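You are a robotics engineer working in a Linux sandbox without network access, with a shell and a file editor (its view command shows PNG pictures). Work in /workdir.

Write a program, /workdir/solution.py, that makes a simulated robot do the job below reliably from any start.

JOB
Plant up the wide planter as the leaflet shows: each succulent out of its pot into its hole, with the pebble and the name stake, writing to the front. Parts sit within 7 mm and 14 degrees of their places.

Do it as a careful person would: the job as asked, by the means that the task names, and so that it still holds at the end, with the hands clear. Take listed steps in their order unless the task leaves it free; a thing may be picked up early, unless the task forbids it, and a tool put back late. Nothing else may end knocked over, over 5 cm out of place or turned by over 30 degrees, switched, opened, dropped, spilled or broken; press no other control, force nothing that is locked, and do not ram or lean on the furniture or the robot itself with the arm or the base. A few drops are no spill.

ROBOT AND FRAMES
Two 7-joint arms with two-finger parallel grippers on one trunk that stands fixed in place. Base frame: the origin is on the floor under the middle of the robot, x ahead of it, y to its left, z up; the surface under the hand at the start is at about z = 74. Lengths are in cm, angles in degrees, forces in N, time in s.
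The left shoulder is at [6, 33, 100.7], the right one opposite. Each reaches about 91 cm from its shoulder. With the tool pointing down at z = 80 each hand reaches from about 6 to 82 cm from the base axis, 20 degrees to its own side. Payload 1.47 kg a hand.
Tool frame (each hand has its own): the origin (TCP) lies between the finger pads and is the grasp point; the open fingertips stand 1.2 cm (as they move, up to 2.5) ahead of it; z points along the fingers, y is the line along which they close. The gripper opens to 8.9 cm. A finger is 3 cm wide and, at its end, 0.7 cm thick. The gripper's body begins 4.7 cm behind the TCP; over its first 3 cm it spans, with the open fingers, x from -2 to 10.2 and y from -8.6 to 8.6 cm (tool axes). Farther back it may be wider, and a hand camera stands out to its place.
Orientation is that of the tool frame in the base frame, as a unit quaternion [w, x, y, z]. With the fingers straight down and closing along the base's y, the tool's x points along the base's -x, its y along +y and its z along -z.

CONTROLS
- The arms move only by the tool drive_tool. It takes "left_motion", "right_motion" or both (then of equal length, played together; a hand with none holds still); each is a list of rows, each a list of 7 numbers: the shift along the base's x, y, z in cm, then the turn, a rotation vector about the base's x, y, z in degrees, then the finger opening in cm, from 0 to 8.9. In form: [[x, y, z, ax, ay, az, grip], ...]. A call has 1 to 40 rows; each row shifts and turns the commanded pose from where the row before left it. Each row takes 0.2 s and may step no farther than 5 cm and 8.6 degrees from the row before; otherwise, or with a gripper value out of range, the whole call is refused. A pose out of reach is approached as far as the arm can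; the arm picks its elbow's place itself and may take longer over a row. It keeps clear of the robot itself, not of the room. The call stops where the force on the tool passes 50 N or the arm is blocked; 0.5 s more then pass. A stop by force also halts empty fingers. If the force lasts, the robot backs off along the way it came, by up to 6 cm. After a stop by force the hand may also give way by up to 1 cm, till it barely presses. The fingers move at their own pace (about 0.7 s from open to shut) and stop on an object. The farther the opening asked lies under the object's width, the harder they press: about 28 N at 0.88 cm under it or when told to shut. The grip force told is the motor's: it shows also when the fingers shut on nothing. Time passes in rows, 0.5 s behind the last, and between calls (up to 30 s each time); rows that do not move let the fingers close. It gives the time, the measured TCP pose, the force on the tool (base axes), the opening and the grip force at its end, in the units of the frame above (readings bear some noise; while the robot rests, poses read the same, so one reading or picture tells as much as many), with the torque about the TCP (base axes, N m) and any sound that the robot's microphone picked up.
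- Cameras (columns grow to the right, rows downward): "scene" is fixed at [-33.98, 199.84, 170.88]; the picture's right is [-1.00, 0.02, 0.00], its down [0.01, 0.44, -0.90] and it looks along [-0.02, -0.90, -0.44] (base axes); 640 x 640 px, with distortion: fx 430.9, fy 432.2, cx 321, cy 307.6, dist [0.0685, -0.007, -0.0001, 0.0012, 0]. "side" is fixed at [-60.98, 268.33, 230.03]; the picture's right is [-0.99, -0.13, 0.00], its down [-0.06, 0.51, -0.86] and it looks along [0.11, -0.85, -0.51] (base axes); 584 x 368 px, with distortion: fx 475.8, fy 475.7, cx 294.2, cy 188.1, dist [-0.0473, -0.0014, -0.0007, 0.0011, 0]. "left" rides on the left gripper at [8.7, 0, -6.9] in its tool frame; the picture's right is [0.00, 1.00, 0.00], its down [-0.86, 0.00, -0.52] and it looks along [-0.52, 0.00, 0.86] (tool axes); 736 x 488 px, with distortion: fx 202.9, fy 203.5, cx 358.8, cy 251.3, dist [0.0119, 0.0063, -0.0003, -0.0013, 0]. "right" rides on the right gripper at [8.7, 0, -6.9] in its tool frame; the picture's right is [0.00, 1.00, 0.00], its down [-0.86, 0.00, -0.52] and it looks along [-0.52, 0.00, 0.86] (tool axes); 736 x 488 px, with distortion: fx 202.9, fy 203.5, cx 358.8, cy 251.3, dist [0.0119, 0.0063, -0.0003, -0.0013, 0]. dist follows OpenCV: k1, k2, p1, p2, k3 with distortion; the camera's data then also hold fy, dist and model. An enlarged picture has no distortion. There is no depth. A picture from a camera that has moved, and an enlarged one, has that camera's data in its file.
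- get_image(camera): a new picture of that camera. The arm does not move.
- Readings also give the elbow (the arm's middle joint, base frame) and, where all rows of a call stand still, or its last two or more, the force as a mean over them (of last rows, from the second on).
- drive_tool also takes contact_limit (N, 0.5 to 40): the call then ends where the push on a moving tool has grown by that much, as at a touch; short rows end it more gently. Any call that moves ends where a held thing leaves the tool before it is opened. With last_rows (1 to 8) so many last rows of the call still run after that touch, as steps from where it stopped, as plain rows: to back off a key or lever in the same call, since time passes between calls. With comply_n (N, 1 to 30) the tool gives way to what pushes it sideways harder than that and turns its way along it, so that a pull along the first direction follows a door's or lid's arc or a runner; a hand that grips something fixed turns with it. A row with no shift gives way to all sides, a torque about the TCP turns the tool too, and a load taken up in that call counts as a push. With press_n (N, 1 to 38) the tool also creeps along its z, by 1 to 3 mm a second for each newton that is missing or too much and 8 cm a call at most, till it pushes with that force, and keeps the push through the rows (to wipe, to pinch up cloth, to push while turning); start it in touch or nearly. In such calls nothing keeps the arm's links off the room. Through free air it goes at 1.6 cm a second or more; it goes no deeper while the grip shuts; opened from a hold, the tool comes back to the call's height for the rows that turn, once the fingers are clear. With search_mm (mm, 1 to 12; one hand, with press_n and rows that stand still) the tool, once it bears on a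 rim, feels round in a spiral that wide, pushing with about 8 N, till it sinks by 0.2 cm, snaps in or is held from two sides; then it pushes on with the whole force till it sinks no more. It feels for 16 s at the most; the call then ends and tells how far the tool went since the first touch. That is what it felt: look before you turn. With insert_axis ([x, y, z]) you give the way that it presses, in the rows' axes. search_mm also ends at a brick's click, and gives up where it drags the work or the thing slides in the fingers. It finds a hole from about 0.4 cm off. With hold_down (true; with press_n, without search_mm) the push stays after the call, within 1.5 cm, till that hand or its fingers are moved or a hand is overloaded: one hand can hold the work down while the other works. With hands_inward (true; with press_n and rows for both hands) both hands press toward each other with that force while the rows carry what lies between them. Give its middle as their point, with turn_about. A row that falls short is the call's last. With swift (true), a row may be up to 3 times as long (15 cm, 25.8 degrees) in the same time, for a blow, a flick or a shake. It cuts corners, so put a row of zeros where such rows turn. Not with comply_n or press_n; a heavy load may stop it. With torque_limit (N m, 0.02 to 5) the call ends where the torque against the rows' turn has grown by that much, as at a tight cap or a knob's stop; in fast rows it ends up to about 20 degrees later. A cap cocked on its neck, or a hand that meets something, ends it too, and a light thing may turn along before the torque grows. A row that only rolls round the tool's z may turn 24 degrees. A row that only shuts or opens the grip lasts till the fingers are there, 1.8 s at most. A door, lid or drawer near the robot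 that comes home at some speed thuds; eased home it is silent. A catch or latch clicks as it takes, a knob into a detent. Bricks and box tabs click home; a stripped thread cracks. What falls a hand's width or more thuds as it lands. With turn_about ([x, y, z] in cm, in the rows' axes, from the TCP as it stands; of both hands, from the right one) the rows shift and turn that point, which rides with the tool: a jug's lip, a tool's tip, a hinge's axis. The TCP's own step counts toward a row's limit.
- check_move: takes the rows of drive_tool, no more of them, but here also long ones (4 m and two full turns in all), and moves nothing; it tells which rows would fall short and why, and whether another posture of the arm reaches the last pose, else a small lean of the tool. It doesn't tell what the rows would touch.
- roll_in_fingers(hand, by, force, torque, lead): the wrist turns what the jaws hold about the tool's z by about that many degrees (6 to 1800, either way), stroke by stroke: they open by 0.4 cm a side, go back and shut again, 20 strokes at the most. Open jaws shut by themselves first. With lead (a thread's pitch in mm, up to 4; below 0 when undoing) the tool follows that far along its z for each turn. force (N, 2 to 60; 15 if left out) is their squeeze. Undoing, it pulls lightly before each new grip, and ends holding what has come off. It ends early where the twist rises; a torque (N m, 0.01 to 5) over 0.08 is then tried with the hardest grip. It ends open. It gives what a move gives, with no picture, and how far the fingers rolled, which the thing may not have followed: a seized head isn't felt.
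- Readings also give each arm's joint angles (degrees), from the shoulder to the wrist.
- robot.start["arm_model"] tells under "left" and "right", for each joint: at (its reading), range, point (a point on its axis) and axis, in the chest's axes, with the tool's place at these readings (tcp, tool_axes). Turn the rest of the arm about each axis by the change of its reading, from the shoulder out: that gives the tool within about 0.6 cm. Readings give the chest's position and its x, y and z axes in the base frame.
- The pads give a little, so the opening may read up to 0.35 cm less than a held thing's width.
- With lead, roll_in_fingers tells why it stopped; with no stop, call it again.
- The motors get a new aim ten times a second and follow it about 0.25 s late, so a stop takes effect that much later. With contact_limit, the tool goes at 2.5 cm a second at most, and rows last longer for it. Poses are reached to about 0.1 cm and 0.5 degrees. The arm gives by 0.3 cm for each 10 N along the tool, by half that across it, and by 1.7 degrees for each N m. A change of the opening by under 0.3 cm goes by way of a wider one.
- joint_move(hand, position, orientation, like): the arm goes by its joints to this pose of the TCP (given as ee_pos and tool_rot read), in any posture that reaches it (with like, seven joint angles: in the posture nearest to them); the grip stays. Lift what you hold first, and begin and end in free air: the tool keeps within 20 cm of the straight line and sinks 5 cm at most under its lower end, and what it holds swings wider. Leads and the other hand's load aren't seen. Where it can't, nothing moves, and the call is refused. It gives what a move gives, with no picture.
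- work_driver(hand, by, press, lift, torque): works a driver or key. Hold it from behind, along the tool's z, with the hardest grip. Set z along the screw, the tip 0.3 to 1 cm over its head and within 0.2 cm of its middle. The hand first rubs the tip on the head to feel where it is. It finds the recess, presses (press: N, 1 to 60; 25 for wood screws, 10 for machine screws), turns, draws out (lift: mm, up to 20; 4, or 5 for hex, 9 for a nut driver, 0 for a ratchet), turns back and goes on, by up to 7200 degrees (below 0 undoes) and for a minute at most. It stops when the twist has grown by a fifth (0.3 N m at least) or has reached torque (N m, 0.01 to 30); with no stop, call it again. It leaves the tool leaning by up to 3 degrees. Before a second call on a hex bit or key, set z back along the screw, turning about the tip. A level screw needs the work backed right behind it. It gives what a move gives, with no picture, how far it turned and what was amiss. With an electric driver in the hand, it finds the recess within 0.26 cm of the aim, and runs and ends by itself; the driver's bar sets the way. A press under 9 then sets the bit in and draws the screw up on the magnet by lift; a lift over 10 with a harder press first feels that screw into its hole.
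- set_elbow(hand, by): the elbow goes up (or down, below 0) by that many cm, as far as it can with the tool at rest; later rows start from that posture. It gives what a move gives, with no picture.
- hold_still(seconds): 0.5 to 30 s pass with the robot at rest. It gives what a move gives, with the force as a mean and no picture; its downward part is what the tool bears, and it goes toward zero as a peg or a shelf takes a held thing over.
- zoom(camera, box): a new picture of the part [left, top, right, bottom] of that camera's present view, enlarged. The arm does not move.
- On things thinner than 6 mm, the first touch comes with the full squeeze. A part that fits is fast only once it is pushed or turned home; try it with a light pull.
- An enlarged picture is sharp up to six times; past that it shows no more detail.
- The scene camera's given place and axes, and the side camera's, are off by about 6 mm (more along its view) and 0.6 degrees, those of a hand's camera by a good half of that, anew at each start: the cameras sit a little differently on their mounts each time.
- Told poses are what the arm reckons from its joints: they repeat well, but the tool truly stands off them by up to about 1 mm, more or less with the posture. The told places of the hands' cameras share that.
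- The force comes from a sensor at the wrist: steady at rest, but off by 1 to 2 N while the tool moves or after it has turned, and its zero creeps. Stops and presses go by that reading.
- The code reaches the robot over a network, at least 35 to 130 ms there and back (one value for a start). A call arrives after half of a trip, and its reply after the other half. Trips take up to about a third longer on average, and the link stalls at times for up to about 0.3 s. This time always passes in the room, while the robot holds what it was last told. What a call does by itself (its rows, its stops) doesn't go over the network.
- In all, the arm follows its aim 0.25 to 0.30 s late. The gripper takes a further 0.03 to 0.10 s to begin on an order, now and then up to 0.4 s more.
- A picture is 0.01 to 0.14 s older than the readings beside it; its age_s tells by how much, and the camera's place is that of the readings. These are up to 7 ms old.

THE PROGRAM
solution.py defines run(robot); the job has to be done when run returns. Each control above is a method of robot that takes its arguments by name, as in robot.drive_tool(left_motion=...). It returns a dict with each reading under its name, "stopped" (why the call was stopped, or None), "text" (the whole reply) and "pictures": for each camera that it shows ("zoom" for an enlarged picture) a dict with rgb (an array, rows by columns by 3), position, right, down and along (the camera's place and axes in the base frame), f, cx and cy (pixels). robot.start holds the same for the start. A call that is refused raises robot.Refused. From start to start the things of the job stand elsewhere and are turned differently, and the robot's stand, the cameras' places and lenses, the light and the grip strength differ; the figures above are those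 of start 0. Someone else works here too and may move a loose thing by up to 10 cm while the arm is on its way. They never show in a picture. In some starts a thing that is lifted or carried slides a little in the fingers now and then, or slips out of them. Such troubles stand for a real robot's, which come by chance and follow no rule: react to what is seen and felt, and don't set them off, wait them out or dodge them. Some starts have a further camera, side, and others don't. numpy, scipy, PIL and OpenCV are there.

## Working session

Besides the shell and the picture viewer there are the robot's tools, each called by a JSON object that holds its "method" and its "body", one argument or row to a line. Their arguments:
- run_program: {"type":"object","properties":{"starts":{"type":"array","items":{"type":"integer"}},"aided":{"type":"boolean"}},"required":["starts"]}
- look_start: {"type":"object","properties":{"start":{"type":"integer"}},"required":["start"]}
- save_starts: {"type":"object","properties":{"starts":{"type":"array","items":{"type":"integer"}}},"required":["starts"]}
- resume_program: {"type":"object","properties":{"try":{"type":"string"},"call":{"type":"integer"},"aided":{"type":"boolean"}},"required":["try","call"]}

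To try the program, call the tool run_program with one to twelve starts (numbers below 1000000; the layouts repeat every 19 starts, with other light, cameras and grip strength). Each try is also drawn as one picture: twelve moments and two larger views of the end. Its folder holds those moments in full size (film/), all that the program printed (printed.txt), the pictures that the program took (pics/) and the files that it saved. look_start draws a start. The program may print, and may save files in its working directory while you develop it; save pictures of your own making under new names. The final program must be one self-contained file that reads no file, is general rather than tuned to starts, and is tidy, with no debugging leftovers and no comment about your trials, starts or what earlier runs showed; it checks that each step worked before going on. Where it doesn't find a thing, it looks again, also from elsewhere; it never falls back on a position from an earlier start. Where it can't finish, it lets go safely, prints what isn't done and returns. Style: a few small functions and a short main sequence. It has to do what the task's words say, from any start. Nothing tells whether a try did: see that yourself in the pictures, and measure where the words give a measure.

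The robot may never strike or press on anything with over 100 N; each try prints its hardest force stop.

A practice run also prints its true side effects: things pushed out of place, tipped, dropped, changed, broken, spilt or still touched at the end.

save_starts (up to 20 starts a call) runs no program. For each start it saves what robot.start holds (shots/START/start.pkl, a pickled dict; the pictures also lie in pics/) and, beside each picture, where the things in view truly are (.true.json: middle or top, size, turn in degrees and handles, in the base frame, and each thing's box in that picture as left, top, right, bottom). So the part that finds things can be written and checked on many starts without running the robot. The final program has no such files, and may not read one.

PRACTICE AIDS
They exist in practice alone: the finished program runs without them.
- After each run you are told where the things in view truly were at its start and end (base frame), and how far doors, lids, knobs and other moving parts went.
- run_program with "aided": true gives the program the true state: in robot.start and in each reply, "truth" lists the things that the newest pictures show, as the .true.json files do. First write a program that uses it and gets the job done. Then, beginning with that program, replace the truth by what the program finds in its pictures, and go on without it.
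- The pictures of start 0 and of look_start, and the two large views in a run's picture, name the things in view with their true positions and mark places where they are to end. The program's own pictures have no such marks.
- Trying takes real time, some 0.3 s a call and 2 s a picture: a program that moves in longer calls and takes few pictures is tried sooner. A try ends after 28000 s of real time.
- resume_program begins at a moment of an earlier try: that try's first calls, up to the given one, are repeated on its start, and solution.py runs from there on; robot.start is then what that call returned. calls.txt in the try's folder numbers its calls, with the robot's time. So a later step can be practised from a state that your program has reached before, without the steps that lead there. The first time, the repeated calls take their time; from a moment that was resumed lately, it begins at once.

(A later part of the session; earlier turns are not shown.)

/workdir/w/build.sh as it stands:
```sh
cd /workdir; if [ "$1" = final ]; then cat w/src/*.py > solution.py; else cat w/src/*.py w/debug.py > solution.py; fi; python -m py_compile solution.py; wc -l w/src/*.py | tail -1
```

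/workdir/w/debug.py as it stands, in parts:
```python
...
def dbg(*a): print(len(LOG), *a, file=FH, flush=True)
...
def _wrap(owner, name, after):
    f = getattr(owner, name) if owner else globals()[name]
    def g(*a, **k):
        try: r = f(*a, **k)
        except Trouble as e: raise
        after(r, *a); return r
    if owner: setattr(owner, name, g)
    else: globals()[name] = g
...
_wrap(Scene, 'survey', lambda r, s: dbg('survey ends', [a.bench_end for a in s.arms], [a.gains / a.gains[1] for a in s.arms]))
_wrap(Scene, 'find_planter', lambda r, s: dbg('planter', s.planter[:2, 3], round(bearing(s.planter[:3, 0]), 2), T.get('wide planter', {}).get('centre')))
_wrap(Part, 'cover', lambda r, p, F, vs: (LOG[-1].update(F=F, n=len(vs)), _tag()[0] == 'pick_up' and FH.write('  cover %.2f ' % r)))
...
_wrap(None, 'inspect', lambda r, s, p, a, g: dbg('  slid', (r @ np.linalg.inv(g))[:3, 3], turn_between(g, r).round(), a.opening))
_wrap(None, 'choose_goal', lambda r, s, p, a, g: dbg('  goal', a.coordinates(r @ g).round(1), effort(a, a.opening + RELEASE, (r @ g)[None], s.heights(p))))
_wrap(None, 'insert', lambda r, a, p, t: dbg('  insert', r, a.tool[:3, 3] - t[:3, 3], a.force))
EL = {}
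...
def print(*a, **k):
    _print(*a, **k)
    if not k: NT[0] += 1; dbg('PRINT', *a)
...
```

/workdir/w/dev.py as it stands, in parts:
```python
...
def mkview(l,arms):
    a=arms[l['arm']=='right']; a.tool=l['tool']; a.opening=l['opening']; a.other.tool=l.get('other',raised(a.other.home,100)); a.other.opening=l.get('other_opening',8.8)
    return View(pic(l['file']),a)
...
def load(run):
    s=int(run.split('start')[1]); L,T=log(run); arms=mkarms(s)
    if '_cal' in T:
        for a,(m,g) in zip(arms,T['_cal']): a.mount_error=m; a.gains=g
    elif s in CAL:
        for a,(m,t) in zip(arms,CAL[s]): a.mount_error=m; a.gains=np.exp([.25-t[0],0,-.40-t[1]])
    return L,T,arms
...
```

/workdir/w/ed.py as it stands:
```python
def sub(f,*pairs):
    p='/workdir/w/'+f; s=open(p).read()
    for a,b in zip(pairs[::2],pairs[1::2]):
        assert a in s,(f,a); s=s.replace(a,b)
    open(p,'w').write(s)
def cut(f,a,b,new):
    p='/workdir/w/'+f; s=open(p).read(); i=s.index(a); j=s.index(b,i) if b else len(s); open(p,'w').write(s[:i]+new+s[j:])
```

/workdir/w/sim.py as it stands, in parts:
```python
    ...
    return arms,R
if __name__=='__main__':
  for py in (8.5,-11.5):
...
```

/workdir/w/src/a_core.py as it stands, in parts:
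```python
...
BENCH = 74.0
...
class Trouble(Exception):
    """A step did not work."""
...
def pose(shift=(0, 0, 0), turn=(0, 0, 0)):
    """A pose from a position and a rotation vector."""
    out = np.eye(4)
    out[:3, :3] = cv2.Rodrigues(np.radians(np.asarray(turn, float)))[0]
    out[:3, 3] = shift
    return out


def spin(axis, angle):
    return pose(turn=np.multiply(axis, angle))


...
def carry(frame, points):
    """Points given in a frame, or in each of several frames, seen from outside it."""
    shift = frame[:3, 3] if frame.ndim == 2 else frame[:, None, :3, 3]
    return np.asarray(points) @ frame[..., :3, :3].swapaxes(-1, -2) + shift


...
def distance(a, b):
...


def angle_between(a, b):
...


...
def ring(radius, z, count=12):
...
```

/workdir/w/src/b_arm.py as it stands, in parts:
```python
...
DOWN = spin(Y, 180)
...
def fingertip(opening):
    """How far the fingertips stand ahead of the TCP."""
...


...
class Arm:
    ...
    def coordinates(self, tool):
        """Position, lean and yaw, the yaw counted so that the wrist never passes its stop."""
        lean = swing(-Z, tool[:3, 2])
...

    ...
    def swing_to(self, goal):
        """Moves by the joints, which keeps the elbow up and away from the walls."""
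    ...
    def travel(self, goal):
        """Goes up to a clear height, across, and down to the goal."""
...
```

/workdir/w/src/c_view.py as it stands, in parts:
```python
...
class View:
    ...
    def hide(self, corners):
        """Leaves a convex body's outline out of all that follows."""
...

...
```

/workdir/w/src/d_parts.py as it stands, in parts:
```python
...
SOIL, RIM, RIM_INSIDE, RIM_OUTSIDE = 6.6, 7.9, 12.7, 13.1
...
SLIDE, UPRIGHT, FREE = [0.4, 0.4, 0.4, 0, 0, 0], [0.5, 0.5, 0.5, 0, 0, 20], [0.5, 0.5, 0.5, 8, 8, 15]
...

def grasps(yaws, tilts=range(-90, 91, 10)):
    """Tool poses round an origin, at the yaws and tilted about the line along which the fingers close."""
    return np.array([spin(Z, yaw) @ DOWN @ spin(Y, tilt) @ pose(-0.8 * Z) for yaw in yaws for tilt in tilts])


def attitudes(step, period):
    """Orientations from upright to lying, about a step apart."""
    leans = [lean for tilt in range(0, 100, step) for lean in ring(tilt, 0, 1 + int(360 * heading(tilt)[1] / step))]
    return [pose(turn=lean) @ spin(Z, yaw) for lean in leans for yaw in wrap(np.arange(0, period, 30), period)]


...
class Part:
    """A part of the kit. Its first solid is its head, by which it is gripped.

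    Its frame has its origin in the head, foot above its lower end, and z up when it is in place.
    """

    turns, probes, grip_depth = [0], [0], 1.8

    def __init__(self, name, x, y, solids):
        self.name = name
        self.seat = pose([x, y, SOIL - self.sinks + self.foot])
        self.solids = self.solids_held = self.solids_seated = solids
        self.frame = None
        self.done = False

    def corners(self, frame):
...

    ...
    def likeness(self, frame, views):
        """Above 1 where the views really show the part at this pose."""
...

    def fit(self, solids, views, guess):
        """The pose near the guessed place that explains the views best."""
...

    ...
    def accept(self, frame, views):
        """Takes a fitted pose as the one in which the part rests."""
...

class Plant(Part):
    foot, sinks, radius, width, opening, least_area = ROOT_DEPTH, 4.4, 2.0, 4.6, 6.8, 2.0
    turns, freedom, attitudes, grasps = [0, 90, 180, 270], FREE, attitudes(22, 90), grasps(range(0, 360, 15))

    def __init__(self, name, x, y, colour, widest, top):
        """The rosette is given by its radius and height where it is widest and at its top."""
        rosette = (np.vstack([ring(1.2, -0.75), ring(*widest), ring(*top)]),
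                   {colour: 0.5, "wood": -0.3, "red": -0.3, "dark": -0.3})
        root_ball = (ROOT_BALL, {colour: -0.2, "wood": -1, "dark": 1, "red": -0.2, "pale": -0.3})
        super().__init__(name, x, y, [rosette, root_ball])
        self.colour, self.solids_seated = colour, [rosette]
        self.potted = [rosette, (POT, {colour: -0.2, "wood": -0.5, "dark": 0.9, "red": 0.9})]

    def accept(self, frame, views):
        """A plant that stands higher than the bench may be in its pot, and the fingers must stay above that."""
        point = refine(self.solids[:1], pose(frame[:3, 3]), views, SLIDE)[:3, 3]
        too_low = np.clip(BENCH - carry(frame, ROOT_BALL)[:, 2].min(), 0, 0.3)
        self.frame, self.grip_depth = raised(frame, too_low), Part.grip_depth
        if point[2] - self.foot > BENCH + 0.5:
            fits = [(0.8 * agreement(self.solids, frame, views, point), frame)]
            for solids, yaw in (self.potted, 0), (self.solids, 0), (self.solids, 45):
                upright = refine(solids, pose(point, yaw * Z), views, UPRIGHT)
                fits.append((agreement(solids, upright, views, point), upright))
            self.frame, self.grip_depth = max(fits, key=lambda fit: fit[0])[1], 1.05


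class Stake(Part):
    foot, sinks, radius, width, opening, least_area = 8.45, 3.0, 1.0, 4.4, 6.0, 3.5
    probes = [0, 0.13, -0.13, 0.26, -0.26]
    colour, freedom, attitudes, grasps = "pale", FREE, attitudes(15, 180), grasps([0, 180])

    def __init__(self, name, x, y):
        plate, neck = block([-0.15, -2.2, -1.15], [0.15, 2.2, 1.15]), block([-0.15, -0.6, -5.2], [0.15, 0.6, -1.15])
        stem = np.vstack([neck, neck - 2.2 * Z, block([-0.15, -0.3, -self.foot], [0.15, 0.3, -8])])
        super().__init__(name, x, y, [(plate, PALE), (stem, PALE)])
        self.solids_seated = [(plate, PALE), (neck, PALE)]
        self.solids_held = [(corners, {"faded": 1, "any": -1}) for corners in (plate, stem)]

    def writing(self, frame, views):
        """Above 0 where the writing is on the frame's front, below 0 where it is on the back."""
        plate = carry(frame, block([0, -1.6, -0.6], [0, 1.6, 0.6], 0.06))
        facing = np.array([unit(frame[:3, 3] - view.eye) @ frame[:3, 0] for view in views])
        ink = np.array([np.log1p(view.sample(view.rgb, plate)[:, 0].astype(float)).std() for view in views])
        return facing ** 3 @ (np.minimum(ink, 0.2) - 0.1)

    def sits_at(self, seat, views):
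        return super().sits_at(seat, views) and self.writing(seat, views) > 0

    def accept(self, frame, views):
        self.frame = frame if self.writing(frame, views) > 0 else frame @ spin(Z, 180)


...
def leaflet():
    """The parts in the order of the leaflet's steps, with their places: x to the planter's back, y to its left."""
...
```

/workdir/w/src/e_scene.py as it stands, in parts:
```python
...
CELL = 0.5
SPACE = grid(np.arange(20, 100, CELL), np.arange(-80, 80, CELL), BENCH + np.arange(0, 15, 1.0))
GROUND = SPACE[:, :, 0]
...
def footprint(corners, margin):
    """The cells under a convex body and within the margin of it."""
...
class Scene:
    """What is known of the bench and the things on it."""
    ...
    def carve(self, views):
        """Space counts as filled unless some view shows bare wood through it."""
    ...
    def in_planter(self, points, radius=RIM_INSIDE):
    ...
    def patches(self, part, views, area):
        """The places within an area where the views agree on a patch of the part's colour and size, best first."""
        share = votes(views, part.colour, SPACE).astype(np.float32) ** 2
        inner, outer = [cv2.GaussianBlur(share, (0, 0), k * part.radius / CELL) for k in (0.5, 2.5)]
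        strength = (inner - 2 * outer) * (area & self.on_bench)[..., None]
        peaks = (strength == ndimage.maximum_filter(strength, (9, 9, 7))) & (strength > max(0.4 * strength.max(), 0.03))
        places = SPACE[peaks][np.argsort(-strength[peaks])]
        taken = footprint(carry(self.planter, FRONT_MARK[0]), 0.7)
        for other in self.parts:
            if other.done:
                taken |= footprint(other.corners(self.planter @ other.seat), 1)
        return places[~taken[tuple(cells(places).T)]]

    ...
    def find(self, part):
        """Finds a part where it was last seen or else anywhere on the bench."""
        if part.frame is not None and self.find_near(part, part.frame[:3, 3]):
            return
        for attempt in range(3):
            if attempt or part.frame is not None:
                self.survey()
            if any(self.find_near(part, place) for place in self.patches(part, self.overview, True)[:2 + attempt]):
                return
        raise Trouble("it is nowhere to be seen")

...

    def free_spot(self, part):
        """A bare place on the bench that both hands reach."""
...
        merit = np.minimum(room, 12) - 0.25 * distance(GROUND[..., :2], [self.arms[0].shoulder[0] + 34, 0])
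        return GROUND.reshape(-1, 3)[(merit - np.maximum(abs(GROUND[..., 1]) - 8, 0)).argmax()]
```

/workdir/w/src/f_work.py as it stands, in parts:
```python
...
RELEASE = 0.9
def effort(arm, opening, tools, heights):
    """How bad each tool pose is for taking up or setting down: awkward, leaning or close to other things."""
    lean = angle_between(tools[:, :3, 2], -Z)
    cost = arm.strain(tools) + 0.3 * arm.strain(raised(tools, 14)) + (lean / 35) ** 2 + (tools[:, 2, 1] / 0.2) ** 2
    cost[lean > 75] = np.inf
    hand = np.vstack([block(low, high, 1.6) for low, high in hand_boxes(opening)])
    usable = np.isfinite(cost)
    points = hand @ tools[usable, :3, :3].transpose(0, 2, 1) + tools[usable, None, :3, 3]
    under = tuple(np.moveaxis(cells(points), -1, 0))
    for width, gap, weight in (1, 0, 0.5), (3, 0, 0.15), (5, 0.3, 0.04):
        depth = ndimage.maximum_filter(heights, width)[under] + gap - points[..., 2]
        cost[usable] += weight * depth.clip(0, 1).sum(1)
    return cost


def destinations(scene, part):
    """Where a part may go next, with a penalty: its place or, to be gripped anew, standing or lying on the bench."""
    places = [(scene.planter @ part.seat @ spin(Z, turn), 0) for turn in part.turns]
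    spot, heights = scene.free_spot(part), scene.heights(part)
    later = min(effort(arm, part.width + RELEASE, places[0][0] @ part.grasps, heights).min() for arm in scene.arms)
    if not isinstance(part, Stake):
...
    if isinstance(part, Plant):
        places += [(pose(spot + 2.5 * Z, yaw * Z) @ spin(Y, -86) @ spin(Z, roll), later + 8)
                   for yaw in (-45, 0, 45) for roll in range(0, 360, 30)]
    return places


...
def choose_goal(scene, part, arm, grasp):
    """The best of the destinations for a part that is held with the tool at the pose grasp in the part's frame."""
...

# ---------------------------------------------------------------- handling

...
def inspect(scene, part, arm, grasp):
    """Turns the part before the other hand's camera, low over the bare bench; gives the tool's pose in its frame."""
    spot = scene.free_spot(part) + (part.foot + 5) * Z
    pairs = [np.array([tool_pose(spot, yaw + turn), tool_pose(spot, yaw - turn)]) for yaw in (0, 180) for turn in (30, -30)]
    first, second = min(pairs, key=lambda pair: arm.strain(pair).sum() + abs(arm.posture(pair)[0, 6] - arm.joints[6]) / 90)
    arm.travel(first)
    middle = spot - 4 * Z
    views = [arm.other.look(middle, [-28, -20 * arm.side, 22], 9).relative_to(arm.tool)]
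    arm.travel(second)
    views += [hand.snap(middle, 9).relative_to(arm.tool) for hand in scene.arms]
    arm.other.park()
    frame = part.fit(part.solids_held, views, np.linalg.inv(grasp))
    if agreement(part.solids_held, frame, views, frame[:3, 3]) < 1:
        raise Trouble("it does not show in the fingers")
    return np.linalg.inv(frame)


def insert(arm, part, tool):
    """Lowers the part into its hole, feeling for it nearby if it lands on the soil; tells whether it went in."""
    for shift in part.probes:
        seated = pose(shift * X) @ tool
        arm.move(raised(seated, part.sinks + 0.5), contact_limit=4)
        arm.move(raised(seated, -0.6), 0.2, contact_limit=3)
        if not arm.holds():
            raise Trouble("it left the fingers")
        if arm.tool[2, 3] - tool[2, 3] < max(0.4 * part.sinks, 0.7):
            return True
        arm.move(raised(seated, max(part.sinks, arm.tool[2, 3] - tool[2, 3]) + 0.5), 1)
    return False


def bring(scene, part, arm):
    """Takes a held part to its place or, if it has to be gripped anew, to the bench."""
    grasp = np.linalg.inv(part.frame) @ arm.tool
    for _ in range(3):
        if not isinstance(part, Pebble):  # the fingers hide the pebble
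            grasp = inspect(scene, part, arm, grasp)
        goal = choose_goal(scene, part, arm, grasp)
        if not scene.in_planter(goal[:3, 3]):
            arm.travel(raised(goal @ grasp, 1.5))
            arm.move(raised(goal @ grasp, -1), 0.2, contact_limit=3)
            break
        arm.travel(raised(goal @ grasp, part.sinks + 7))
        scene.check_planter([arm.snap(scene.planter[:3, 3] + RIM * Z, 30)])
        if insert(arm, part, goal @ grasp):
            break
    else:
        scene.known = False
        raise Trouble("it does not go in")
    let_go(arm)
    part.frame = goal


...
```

View /tmp/m.png

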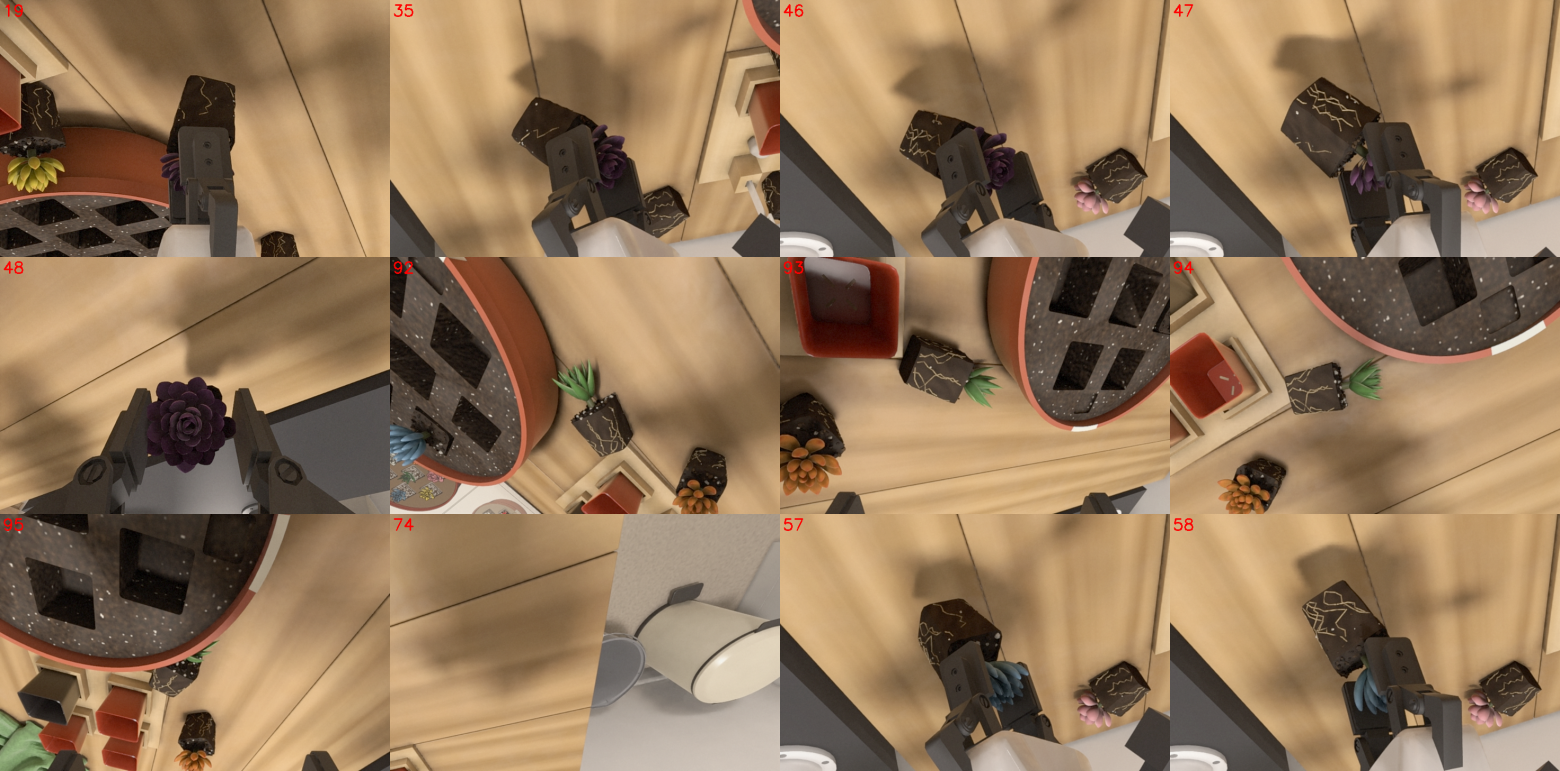

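```bash
cd /workdir/w; python - <<'E'
from ed import *
sub('src/d_parts.py',
'''    turns, freedom, attitudes, grasps = [0, 90, 180, 270], FREE, attitudes(22, 90), grasps(range(0, 360, 15))
''','''    turns, freedom, attitudes = [0, 90, 180, 270], FREE, attitudes(22, 90)
    grasps = np.vstack([grasps(range(0, 360, 15)), grasps(turns, [*range(-130, -69, 15), *range(70, 131, 15)], [-3.6, -5.4])])
''',
'turns, probes, grip_depth = [0], [0], 1.8','turns, probes, slack, grip_depth = [0], [0], 0.6, 1.8',
'    probes = [0, 0.13, -0.13, 0.26, -0.26]','    probes, slack = [0, 0.13, -0.13, 0.26, -0.26], 1.3')
cut('src/d_parts.py','def grasps(','def attitudes','''def grasps(yaws, tilts=range(-90, 91, 10), levels=(0,)):
    """Tool poses round points on a part's axis, at the yaws and tilted about the line along which the fingers close."""
    return np.array([pose(level * Z, yaw * Z) @ DOWN @ spin(Y, tilt) @ pose(-0.8 * Z)
                     for yaw, tilt, level in itertools.product(yaws, tilts, levels)])


''')
cut('src/e_scene.py','    def free_spot',None,'''    def free_spot(self, part, arm):
        """A bare place on the bench, well back from its edge, on the arm's side and within reach of the other."""
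        room = ndimage.distance_transform_edt((self.heights(part) < BENCH + 1) & self.on_bench) * CELL
        from_edge = GROUND[..., 0] - GROUND[self.on_bench, 0].min()
        merit = np.minimum(room, 10) - 0.4 * abs(from_edge - 16) - 0.1 * abs(arm.side * GROUND[..., 1] - 10)
        return GROUND.reshape(-1, 3)[(merit - np.maximum(abs(arm.side * GROUND[..., 1] - 10) - 18, 0)).argmax()]
''')
sub('src/e_scene.py','''        strength = (inner - 2 * outer) * (area & self.on_bench)[..., None]
''','''        likely = (distance(SPACE, self.planter[:3, 3]) < 54) & (SPACE[..., 2] < BENCH + 11)
        strength = (inner - 2 * outer) * (area & self.on_bench)[..., None] * np.where(likely, 1, 0.4)
''','max(0.4 * strength.max(), 0.03)','max(0.25 * strength.max(), 0.02)','[:2 + attempt]','[:3 + attempt]')
cut('src/f_work.py','def destinations','# ---------------------------------------------------------------- handling','''def destinations(scene, part, arm):
    """Where a part may go next, with a penalty: its place or, to be gripped anew, standing or lying on the bench."""
    seat, spot, heights = scene.planter @ part.seat, scene.free_spot(part, arm), scene.heights(part)
    later = min(effort(hand, part.width + RELEASE, seat @ part.grasps, heights).min() for hand in scene.arms)
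    places = [(seat @ spin(Z, turn), 0) for turn in part.turns]
    if not isinstance(part, Stake):
        places += [(pose(spot + part.foot * Z, yaw * Z), later + 2) for yaw in range(0, 360, 30)]
    if isinstance(part, Plant):
        places += [(pose(spot + 2.4 * Z, yaw * Z) @ spin(Y, -86) @ pose(2.5 * Z, roll * Z), later + 7)
                   for yaw in (-60, -30, 0, 30, 60) for roll in part.turns]
    return places


def best_goals(scene, part, arm, grasps):
    """For each tool pose in the part's frame, the best of the destinations and the effort that it takes."""
    goals, penalties = map(np.array, zip(*destinations(scene, part, arm)))
    heights = scene.heights(part)
    costs = np.array([effort(arm, part.width + RELEASE, goal @ grasps, heights) for goal in goals]) + penalties[:, None]
    by_the_roots = carry(grasps, [0.8 * Z])[:, 0, 2] < -2.2
    costs[np.outer(penalties == 0, by_the_roots)] = np.inf
    return goals[costs.argmin(0)], costs.min(0)


def choose_grasp(scene, part, tried):
    """The effort, arm and tool pose of the best way to take the part up and bring it on."""
    level, bottom = part.frame[2, 3], max(part.corners(part.frame)[:, 2].min(), BENCH)
    floor = max(level - part.grip_depth, bottom + 0.3 * (level - bottom))
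    tools = part.frame @ part.grasps
    lowest = tools[:, 2, 3] + fingertip(part.opening - 2) * tools[:, 2, 2] - 1.5 * abs(tools[:, 2, 0])
    tools[:, 2, 3] += np.maximum(floor - lowest, 0)
    tools = tools[floor - lowest < 2]
    options = []
    for arm in scene.arms:
        cost = effort(arm, part.opening, tools, scene.heights(part))
        for tool in tried:
            cost += 3 * (abs(tools[:, :3, 1] @ tool[:3, 1]) > 0.9) * (distance(tools[:, :3, 3], tool[:3, 3]) < 1.5)
        usable = np.isfinite(cost)
        if usable.any():
            cost[usable] += best_goals(scene, part, arm, np.linalg.inv(part.frame) @ tools[usable])[1]
        options.append((cost.min(), arm, tools[cost.argmin()]))
    cost, arm, tool = min(options, key=lambda option: option[0])
    if not np.isfinite(cost):
        raise Trouble("it is out of reach")
    return arm, tool


''')
sub('src/f_work.py','scene.free_spot(part) +','scene.free_spot(part, arm) +',
'''    arm.travel(second)
''','''    arm.swing_to(second)
''',
'def insert(arm, part, tool):','def insert(arm, part, tool, slack):','< max(0.4 * part.sinks, 0.7):','< slack:',
'''    for _ in range(3):
        if not isinstance(part, Pebble):  # the fingers hide the pebble
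            grasp = inspect(scene, part, arm, grasp)
        goal = choose_goal(scene, part, arm, grasp)
''','''    for again in scene.in_planter(part.frame[:3, 3]), True, True, True:
        if again and not isinstance(part, Pebble):  # the fingers hide the pebble
            grasp = inspect(scene, part, arm, grasp)
        [goal], [cost] = best_goals(scene, part, arm, grasp[None])
        if not np.isfinite(cost):
            raise Trouble("it sits too askew in the fingers")
''','if insert(arm, part, goal @ grasp):','if insert(arm, part, goal @ grasp, part.slack + again * 0.25 * part.sinks):',
'''    points = hand @ tools[usable, :3, :3].transpose(0, 2, 1) + tools[usable, None, :3, 3]
''','''    points = carry(tools[usable], hand)
''')
cut('debug.py',"_wrap(None, 'choose_goal'","_wrap(None, 'insert'","""_wrap(None, 'best_goals', lambda r, s, p, a, g: len(g) == 1 and dbg('  goal', a.coordinates(r[0][0] @ g[0]).round(1), r[1]))
""")
sub('debug.py',"lambda r, a, p, t: dbg('  insert'","lambda r, a, p, t, s: dbg('  insert'")
E
cat > plan.py <<'E'
# offline planning on the collected layouts
from sim import *
from multiprocessing import Pool
def one(r):
    cv2.setNumThreads(1)
    L,T,arms=load(r); c=T['wide planter']['centre']; s=Scene.__new__(Scene); s.arms=arms; s.planter=pose([*c[:2],74]); s.parts=leaflet()
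    s.on_bench=(GROUND[...,0]>29)&(abs(GROUND[...,1]-c[1])<61); s.filled=np.ones(SPACE.shape[:3],bool)
    s.carve([mkview(l,arms) for l in L if l['tag'] in ('side','cal')]); out=[r[4:]+str(c[:2])]
    for p in s.parts:
        t=T.get(p.name); vs=[mkview(l,arms) for l in L if l['tag']==p.name]
        if len(vs)<3: p.done=True; continue
        s.carve(vs); places=s.patches(p,vs,distance(GROUND[...,:2],t['centre'][:2])<8)[:2]
        for v in vs: v.hide(carry(s.planter,ring(RIM_INSIDE,RIM,60)))
        p.accept(max([p.fit(p.solids,vs,pose(q)) for q in places],key=lambda F:p.likeness(F,vs)),vs)
        for a in arms: a.bench_end=a.side*max(52,a.side*c[1]+61); a.tool=a.home
        t0=time.process_time()
        try:
            a,tool=choose_grasp(s,p,[]); g=np.linalg.inv(p.frame)@tool; [G],[k]=best_goals(s,p,a,g[None]); e=effort(a,p.opening,tool[None],s.heights(p))[0]
            ln=lambda T_:angle_between(T_[:3,2],-Z)
            if e>1.2 or k>2: out.append('  %s t%d %s pick %.1f l%.0f z%.0f -> %s %.1f l%.0f (%.0fs)'%(p.name[:5],t['tilt'],a.name[0],e,ln(tool),g[2,3],'hole' if s.in_planter(G[:3,3]) else 'stand' if G[2,2]>.9 else 'lie',k,ln(G@g),time.process_time()-t0))
        except Trouble as e: out.append(f'  {p.name} {e}')
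        s.filled[footprint(p.corners(p.frame),.5)]&=p.grip_depth<1.5; p.done=True
    return '\n'.join(out)
if __name__=='__main__':
    for o in Pool(2).imap(one,sys.argv[1:] or RUNS): print(o,flush=True)
E
time OMP_NUM_THREADS=1 python plan.py
```

```text
start0[59.5, -6.5]
  name  t3 r pick 1.8 l8 z1 -> hole 1.2 l10 (0s)
  river t0 r pick 2.5 l0 z2 -> hole 2.6 l0 (0s)
  pink  t85 r pick 0.8 l7 z0 -> lie 7.8 l4 (1s)
start1[59.5, 3.5]
  dwarf t86 r pick 0.4 l8 z0 -> lie 7.5 l6 (1s)
  river t0 r pick 0.0 l0 z2 -> hole 2.2 l0 (0s)
  pink  t82 l pick 3.3 l33 z1 -> stand 4.9 l50 (1s)
start2[59.5, 3.5]
  purpl t86 l pick 0.4 l5 z-5 -> lie 7.5 l1 (1s)
  river t0 r pick 0.1 l0 z2 -> hole 2.3 l0 (0s)
start4[64.5, -1.5]
  name stake it is out of reach
  river t0 r pick 1.0 l0 z2 -> hole 2.2 l0 (0s)
start5[59.5, 8.5]
  dwarf t86 r pick 11.7 l15 z-3 -> lie 7.7 l16 (1s)
  golde t18 l pick 1.3 l13 z1 -> hole 0.5 l10 (1s)
  name stake it is out of reach
  river t0 r pick 0.5 l0 z2 -> hole 2.6 l0 (0s)
  pink  t82 r pick 0.1 l8 z0 -> lie 7.7 l4 (1s)
start7[59.5, 3.5]
  dwarf t19 l pick 4.6 l19 z1 -> hole 0.2 l0 (1s)
  river t0 r pick 0.1 l0 z2 -> hole 2.3 l0 (0s)
start8[64.5, -6.5]
  purpl t0 l pick 0.0 l1 z1 -> stand 2.2 l0 (1s)
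  blue  t86 r pick 0.4 l6 z-5 -> lie 7.7 l1 (0s)
  dwarf t86 r pick 0.0 l3 z0 -> lie 7.4 l4 (1s)
  golde t86 l pick 1.3 l28 z0 -> stand 5.1 l60 (1s)
  river t0 r pick 2.6 l0 z2 -> hole 2.3 l0 (0s)
start9[69.5, -11.5]
  white t0 l pick 0.2 l10 z1 -> stand 2.2 l10 (1s)
  golde t85 r pick 0.9 l3 z-5 -> lie 7.5 l1 (0s)
  name  t3 r pick 1.6 l27 z1 -> hole 1.4 l30 (0s)
  river t0 r pick 2.2 l0 z2 -> hole 2.2 l0 (0s)
  coppe t0 l pick 1.3 l30 z1 -> hole 1.0 l30 (0s)
  pink  t80 r pick 1.7 l17 z0 -> lie 7.7 l4 (0s)
start10[59.5, -6.5]
  river t0 r pick 1.1 l0 z2 -> hole 2.6 l0 (0s)
start11[64.5, -6.5]
  dwarf t18 r pick 1.2 l18 z1 -> hole 1.1 l0 (1s)
  golde t32 r pick 4.2 l13 z1 -> hole 1.3 l30 (1s)
  river t0 r pick 0.8 l0 z2 -> hole 4.1 l0 (0s)
start12[69.5, -1.5]
  blue  t0 r pick 0.8 l30 z2 -> hole 2.2 l30 (0s)
  name stake it is out of reach
  river t0 r pick 1.0 l0 z2 -> hole 2.3 l0 (0s)
start13[59.5, 8.5]
  purpl t84 l pick 0.1 l1 z-5 -> lie 7.5 l1 (0s)
  name stake it is out of reach
  river t0 r pick 1.8 l0 z2 -> hole 1.5 l0 (0s)
  coppe t0 l pick 2.8 l11 z1 -> hole 1.6 l10 (1s)
  pink  t80 l pick 1.6 l41 z1 -> stand 4.4 l40 (1s)
start14[69.5, -6.5]
  purpl t0 l pick 0.4 l10 z1 -> stand 2.5 l10 (0s)
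  dwarf t0 r pick 2.1 l22 z1 -> hole 1.6 l20 (1s)
  name stake it is out of reach
  river t0 r pick 1.7 l0 z2 -> hole 3.3 l0 (0s)
start16[64.5, 3.5]
  name stake it is out of reach
  river t0 r pick 0.1 l0 z2 -> hole 2.3 l0 (0s)
  pink  t85 r pick 1.0 l10 z0 -> lie 7.8 l4 (0s)
start18[59.5, -6.5]
  river t0 r pick 10.2 l0 z2 -> hole 2.2 l0 (0s)
real	3m30.497s
user	6m18.735s
sys	0m16.414s
```

```bash
cd /workdir; ls; ls w w/src runs; wc -l w/src/*; cat w/build.sh; cat w/src/a_core.py w/src/b_arm.py
```

```text
__pycache__
pics
runs
shots
solution.py
start0
w
runs:
002_start0
003_start0
004_start0
005_start5
005_start9
006_start0
007_start0
007_start1
007_start11
007_start12
007_start13
007_start2
007_start4
007_start6
007_start7
007_start8
008_start10
008_start14
008_start15
008_start16
008_start18
008_start2
008_start3
008_start6
009_start0
010_start0
011_start0
012_start0
013_start27
014_start24
015_start24
017_start43

w:
ba.py
base.py
build.sh
cal.pkl
cam.py
collect.py
data.py
debug.py
dev.py
ed.py
ev1.py
ev2.py
exp1.py
fing.py
fk.py
mont.py
mount0.npy
plan.py
show.sh
sim.py
src
t.py
t2.py
vi.py

w/src:
a_core.py
b_arm.py
c_view.py
d_parts.py
e_scene.py
f_work.py
   98 w/src/a_core.py
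  202 w/src/b_arm.py
  160 w/src/c_view.py
  158 w/src/d_parts.py
  165 w/src/e_scene.py
  203 w/src/f_work.py
  986 total
cd /workdir; if [ "$1" = final ]; then cat w/src/*.py > solution.py; else cat w/src/*.py w/debug.py > solution.py; fi; python -m py_compile solution.py; wc -l w/src/*.py | tail -1
"""Plants up the succulent bowl as its leaflet shows.

Lengths are in cm and angles in degrees; a pose is a 4 x 4 matrix in the base frame.
"""
import functools
import itertools

import cv2
import numpy as np
from scipy import ndimage
from scipy.optimize import least_squares, linear_sum_assignment, minimize
from scipy.spatial import cKDTree
from scipy.spatial.transform import Rotation

BENCH = 74.0
X, Y, Z = np.eye(3)


class Trouble(Exception):
    """A step did not work."""


# ---------------------------------------------------------------- geometry

def pose(shift=(0, 0, 0), turn=(0, 0, 0)):
    """A pose from a position and a rotation vector."""
    out = np.eye(4)
    out[:3, :3] = cv2.Rodrigues(np.radians(np.asarray(turn, float)))[0]
    out[:3, 3] = shift
    return out


def spin(axis, angle):
    return pose(turn=np.multiply(axis, angle))


def raised(frame, height):
    return pose(height * Z) @ frame


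def carry(frame, points):
    """Points given in a frame, or in each of several frames, seen from outside it."""
    shift = frame[:3, 3] if frame.ndim == 2 else frame[:, None, :3, 3]
    return np.asarray(points) @ frame[..., :3, :3].swapaxes(-1, -2) + shift


def unit(v):
    return v / np.maximum(np.linalg.norm(v, axis=-1, keepdims=True), 1e-9)


def distance(a, b):
    return np.linalg.norm(np.subtract(a, b), axis=-1)


def angle_between(a, b):
    return np.degrees(np.arccos(np.clip((unit(a) * unit(b)).sum(-1), -1, 1)))


def corner_angle(a, b, opposite):
    """The angle between sides a and b of a triangle."""
    return np.degrees(np.arccos(np.clip((a ** 2 + b ** 2 - opposite ** 2) / (2 * a * b), -1, 1)))


def bearing(v):
    return np.degrees(np.arctan2(v[..., 1], v[..., 0]))


def heading(angle):
    return spin(Z, angle)[:3, 0]


def wrap(angle, period=360):
    return (angle + period / 2) % period - period / 2


def swing(a, b):
    """The shortest rotation vector that takes direction a to direction b."""
    return unit(np.cross(a, b)) * angle_between(a, b)


def turn_between(a, b):
    """The rotation vector, in base axes, that takes pose a to pose b."""
    return Rotation.from_matrix(b[:3, :3] @ a[:3, :3].T).as_rotvec(degrees=True)


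def grid(*axes):
    return np.stack(np.meshgrid(*axes, indexing="ij"), -1)


def block(low, high, step=np.inf):
    """Points that fill a box; without a step, its corners."""
    return grid(*[np.linspace(a, b, int((b - a) / step) + 2) for a, b in zip(low, high)]).reshape(-1, 3)


def ring(radius, z, count=12):
    return np.array([radius * heading(360 * k / count) + z * Z for k in range(count)])


# ---------------------------------------------------------------- arms

DOWN = spin(Y, 180)
UPPER_ARM, UPPER_ARM_BEND, FOREARM, FOREARM_BEND, WRIST_OFFSET, HAND = 29.8, 10.2, 35.1, 12.7, 7.6, 24.7
ELBOW_BULGE, ELBOW_RADIUS = 9, 6
OPEN = 8.8
CLEAR_HEIGHT = BENCH + 18
HAND_OUTLINE = np.vstack([grid([-2, 2], [-8.6, 8.6], [-5]).reshape(-1, 3), ring(5.5, 1),
                          grid([11], [-4, 4], [-5, -11]).reshape(-1, 3), ring(10, -HAND - 3)])
HAND_SPINE = np.array([[0, 0, 0], [7, 0, -9], [0, 0, -9], [0, 0, -18], [0, 0, -27]])


def tool_pose(position, yaw, lean=(0, 0, 0)):
    """The tool pointing down, turned about the vertical and then leant by a rotation vector."""
    return pose(position, lean) @ spin(Z, yaw) @ DOWN


def fingertip(opening):
    """How far the fingertips stand ahead of the TCP."""
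    return np.interp(opening, [0, 2.4, 4.4, 6.5, 7.8, 8.9], [2.45, 2.5, 2.38, 2.02, 1.62, 1.2])


def hand_boxes(opening):
    """Fingers, links, body, camera and wrist as (low, high) boxes in the tool frame."""
    inner, tip = opening / 2, fingertip(opening)
    finger = np.array([[[-1.5, inner, tip - 1.3], [1.5, inner + 0.7, tip]],
                       [[-1.5, inner, tip - 3.7], [1.5, inner + 1.3, tip - 1.3]],
                       [[-1.5, inner - 0.2, tip - 5.0], [1.5, inner + 1.8, tip - 3.7]],
                       [[-1.6, inner - 1.5, tip - 6.5], [1.6, inner + 3.2, tip - 5.0]],
                       [[-1.6, 0, tip - 10], [1.6, inner + 4.8, tip - 6.5]]])
    rest = [[[-2.5, -5, -9], [2.5, 5, -4.7]], [[0, -4.5, -12], [10.2, 4.5, -5.5]], [[-4.5, -5, -25], [4.5, 5, -9]]]
    return np.concatenate([finger, np.sort(finger * [1, -1, 1], axis=1), rest])


class Arm:
    """One arm with its gripper and its camera."""

    def __init__(self, robot, name):
        self.robot, self.name = robot, name
        self.side = 1 if name == "left" else -1
        self.shoulder = np.add(robot.start["chest position"], robot.start["arm_model"][name]["point"][1])
        self.home = tool_pose(self.shoulder + [27, 6 * self.side, 5], 180)
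        self.other = None
        self.grip = OPEN
        self.read(robot.start)
        self.lens = robot.start["pictures"][name]
        self.mount = np.linalg.inv(self.tool) @ camera_pose(self.lens)
        self.mount_error = np.eye(4)
        self.gains = np.ones(3)
        self.bench_end, self.back = self.shoulder[1] + 19 * self.side, self.shoulder[0] + 60

    def read(self, reply):
        w, *xyz = reply[self.name + "_tool_rot"]
        self.tool = pose(reply[self.name + "_ee_pos"], Rotation.from_quat([*xyz, w]).as_rotvec(degrees=True))
        self.opening = reply[self.name + "_opening"]
        self.force = np.array(reply[self.name + "_force"])
        self.joints = np.array(reply[self.name + "_joint angles"])
        return reply

    def posture(self, tools):
        """The seven joint angles that reach each tool pose with the elbow straight up."""
        tools = np.reshape(tools, (-1, 4, 4))
        along = tools[:, :3, 2]
        flange = tools[:, :3, 3] - HAND * along - self.shoulder
        offset = unit(flange * [1, 1, 0])
        for _ in range(5):
            wrist = flange - WRIST_OFFSET * offset
            stretch, outward = np.linalg.norm(wrist, axis=1), unit(wrist * [1, 1, 0])
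            slope = angle_between(wrist, Z)
            dip = np.radians(slope + corner_angle(stretch, FOREARM, UPPER_ARM) + FOREARM_BEND)[:, None]
            forearm = outward * np.sin(dip) + Z * np.cos(dip)
            offset = unit(forearm - along * (forearm * along).sum(1, keepdims=True))
        sideways = np.cross(Z, outward)
        twist = np.degrees(np.arctan2((along * sideways).sum(1), (along * np.cross(sideways, forearm)).sum(1)))
        roll = bearing(np.einsum("nij,ni->nj", tools[:, :3, :3], offset))
        return np.c_[-self.side * bearing(wrist), slope - corner_angle(stretch, UPPER_ARM, FOREARM) - UPPER_ARM_BEND,
                     0 * roll, 180 - corner_angle(UPPER_ARM, FOREARM, stretch) + UPPER_ARM_BEND + FOREARM_BEND,
                     -self.side * twist, angle_between(forearm, along), self.side * roll]

    def elbow_room(self, joints):
        """How far the elbow's housing, which bulges to the outside, stays within the end of the bench."""
        turn, lift = np.radians([joints[..., 0], joints[..., 1] + UPPER_ARM_BEND])
        out = ELBOW_BULGE * np.cos(turn) - UPPER_ARM * np.sin(turn) * np.sin(lift) + ELBOW_RADIUS
        return self.side * (self.bench_end - self.shoulder[1]) - out

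    def strain(self, tools):
        """How awkward each tool pose is: about 0 when easy, infinite when out of reach or beyond the bench."""
        joints = self.posture(tools)
        _, _, _, elbow, twist, bend, roll = abs(joints).T
        hand_room = (self.side * (self.bench_end - carry(tools, HAND_OUTLINE)[..., 1])).min(1)
        wrist_ahead = carry(tools, [-HAND * Z])[:, 0, 0] - self.shoulder[0]
        allowed = ((elbow > 44) & (elbow < 168) & (twist < 85) & (bend > 15) & (roll < 160)
                   & (self.elbow_room(joints) > 0) & (hand_room > 0) & (wrist_ahead > 14))
        excess = np.array([(75 - elbow) / 30, (elbow - 155) / 20, (35 - bend) / 20, (twist - 50) / 30, (roll - 110) / 40])
        return np.where(allowed, np.maximum(excess, 0).sum(0), np.inf)

    def coordinates(self, tool):
        """Position, lean and yaw, the yaw counted so that the wrist never passes its stop."""
        lean = swing(-Z, tool[:3, 2])
        yaw = bearing(-(pose(turn=-lean) @ tool)[:3, 0])
        joints = self.posture(tool)[0]
        middle = 180 + self.side * (joints[6] - joints[0])
        return np.r_[tool[:3, 3], lean, middle + wrap(yaw - middle)]

    def path(self, goal, step, lean_step, yaw_step):
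        """Tool poses along the straight line to the goal."""
        a, b = self.coordinates(self.tool), self.coordinates(goal)
        turn = distance(a[3:6], b[3:6]) / lean_step + abs(a[6] - b[6]) / yaw_step
        count = int(max(distance(a[:3], b[:3]) / step, turn)) + 1
        return [tool_pose(c[:3], c[6], c[3:6]) for c in np.linspace(a, b, count + 1)]

    def route(self, goal):
        """Waypoints to the goal, bowed forward as far as it takes to keep the elbow off a side wall."""
        options = []
        for bow in range(0, 25, 4):
            tools = np.array(self.path(goal, 12 if bow else 22 if self.holds() else 32, 30 if bow else 60, 240))
            tools[:, 0, 3] += bow * np.sin(np.linspace(0, np.pi, len(tools)))
            joints = self.posture(tools)
            room = self.elbow_room(np.linspace(joints[:-1], joints[1:], 8)).min()
            options.append((min(room, -0.5) - 0.02 * bow, tools[1:]))
        return max(options, key=lambda option: option[0])[1]

    def is_at(self, goal, shift=0.6, turn=3):
        return distance(self.tool[:3, 3], goal[:3, 3]) < shift and np.linalg.norm(turn_between(self.tool, goal)) < turn

    def drive(self, rows, **options):
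        """Plays the rows; tells whether they ran to their end."""
        for first in range(0, len(rows), 40):
            motion = [[*map(float, row), float(self.grip)] for row in rows[first:first + 40]]
            if self.read(self.robot.drive_tool(**{self.name + "_motion": motion}, **options))["stopped"]:
                return False
        return True

    def move(self, goal, step=3.0, **options):
        """Moves straight to a goal nearby; tells whether the tool arrived."""
        tools = self.path(goal, step, 8, 8)
        rows = [np.r_[b[:3, 3] - a[:3, 3], turn_between(a, b)] for a, b in zip(tools, tools[1:])]
        return self.drive(rows, **options) and self.is_at(goal)

    def swing_to(self, goal):
        """Moves by the joints, which keeps the elbow up and away from the walls."""
        *xyz, w = Rotation.from_matrix(goal[:3, :3]).as_quat().tolist()
        try:
            reply = self.robot.joint_move(hand=self.name, position=goal[:3, 3].tolist(), orientation=[w, *xyz],
                                          like=self.posture(goal)[0].tolist())
        except self.robot.Refused:
            return self.move(goal)
        return not self.read(reply)["stopped"]

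    def travel(self, goal):
        """Goes up to a clear height, across, and down to the goal."""
        height = CLEAR_HEIGHT + (5 if self.holds() else 0)
        start, over = [raised(tool, max(height - tool[2, 3], 0)) for tool in (self.tool, goal)]
        if not ((self.is_at(start) or self.move(start, 1.5))
                and all(self.swing_to(tool) for tool in self.route(over))
                and (self.is_at(goal) or self.move(goal, contact_limit=6))):
            raise Trouble(f"the {self.name} hand was stopped on its way")

        self.grip = min(opening, OPEN)
        self.drive([np.zeros(6)])

    def holds(self):
        return self.grip == 0 and self.opening > 1

    def park(self):
        """Goes out of the other arm's way."""
        if not self.is_at(self.home) and not self.holds():
            self.travel(self.home)

    def viewpoint(self, target, eye):
        """A reachable tool pose that sees the target past the fingers, the camera as near to eye as it gets."""
        aims = grid(range(0, 360, 15), [-22, -11, 0], [-32, -16, 0, 16, 32]).reshape(-1, 3)
        turns = np.array([spin(Z, roll) @ spin(X, up) @ spin(Y, aside) for roll, up, aside in aims])
        for back in range(0, 40, 2):
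            place = eye + back * unit(self.home[:3, 3] + [12, -10 * self.side, 8] - eye)
            tools = pose(place, swing(Z, target - place)) @ turns @ np.linalg.inv(self.mount)
            lean = angle_between(tools[:, :3, 2], -Z)
            cost = (self.strain(tools) + (lean / 45) ** 2 + (distance(aims[:, 1:], [-11, 0]) / 30) ** 2
                    + abs(self.posture(tools)[:, 6] - self.joints[6]) / 150)
            gap = distance(carry(tools, HAND_SPINE)[:, :, None], carry(self.other.tool, HAND_SPINE)).min((1, 2))
            cost[(lean > 55) | (tools[:, 2, 3] < CLEAR_HEIGHT) | (tools[:, 0, 3] > self.back) | (gap < 18.5)] = np.inf
            if np.isfinite(cost.min()):
                return tools[cost.argmin()]
        raise Trouble("no place to look from")

    def snap(self, target, radius):
        """A picture, enlarged to what lies within the radius of the target."""
        size = np.array(self.lens["rgb"].shape[1::-1])
        sight = carry(np.linalg.inv(self.tool @ self.mount @ self.mount_error), target)
        half = size * np.clip(self.lens["f"] * radius / sight[2] / size[1], 1 / 12, 1 / 2)
        middle = np.clip(self.lens["f"] * sight[:2] / sight[2] + [self.lens["cx"], self.lens["cy"]], half, size - half)
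        box = np.r_[middle - half, middle + half].round().astype(int).tolist()
        return View(self.robot.zoom(camera=self.name, box=box)["pictures"]["zoom"], self)

    def look(self, target, offset, radius):
        """Pictures the target from the given offset, whose x counts away from the shoulder."""
        self.other.park()
        self.travel(self.viewpoint(target, target + carry(spin(Z, bearing(target - self.shoulder)), offset)))
        if self.grip < OPEN:
            self.set_grip(OPEN)
        return self.snap(target, radius)
```

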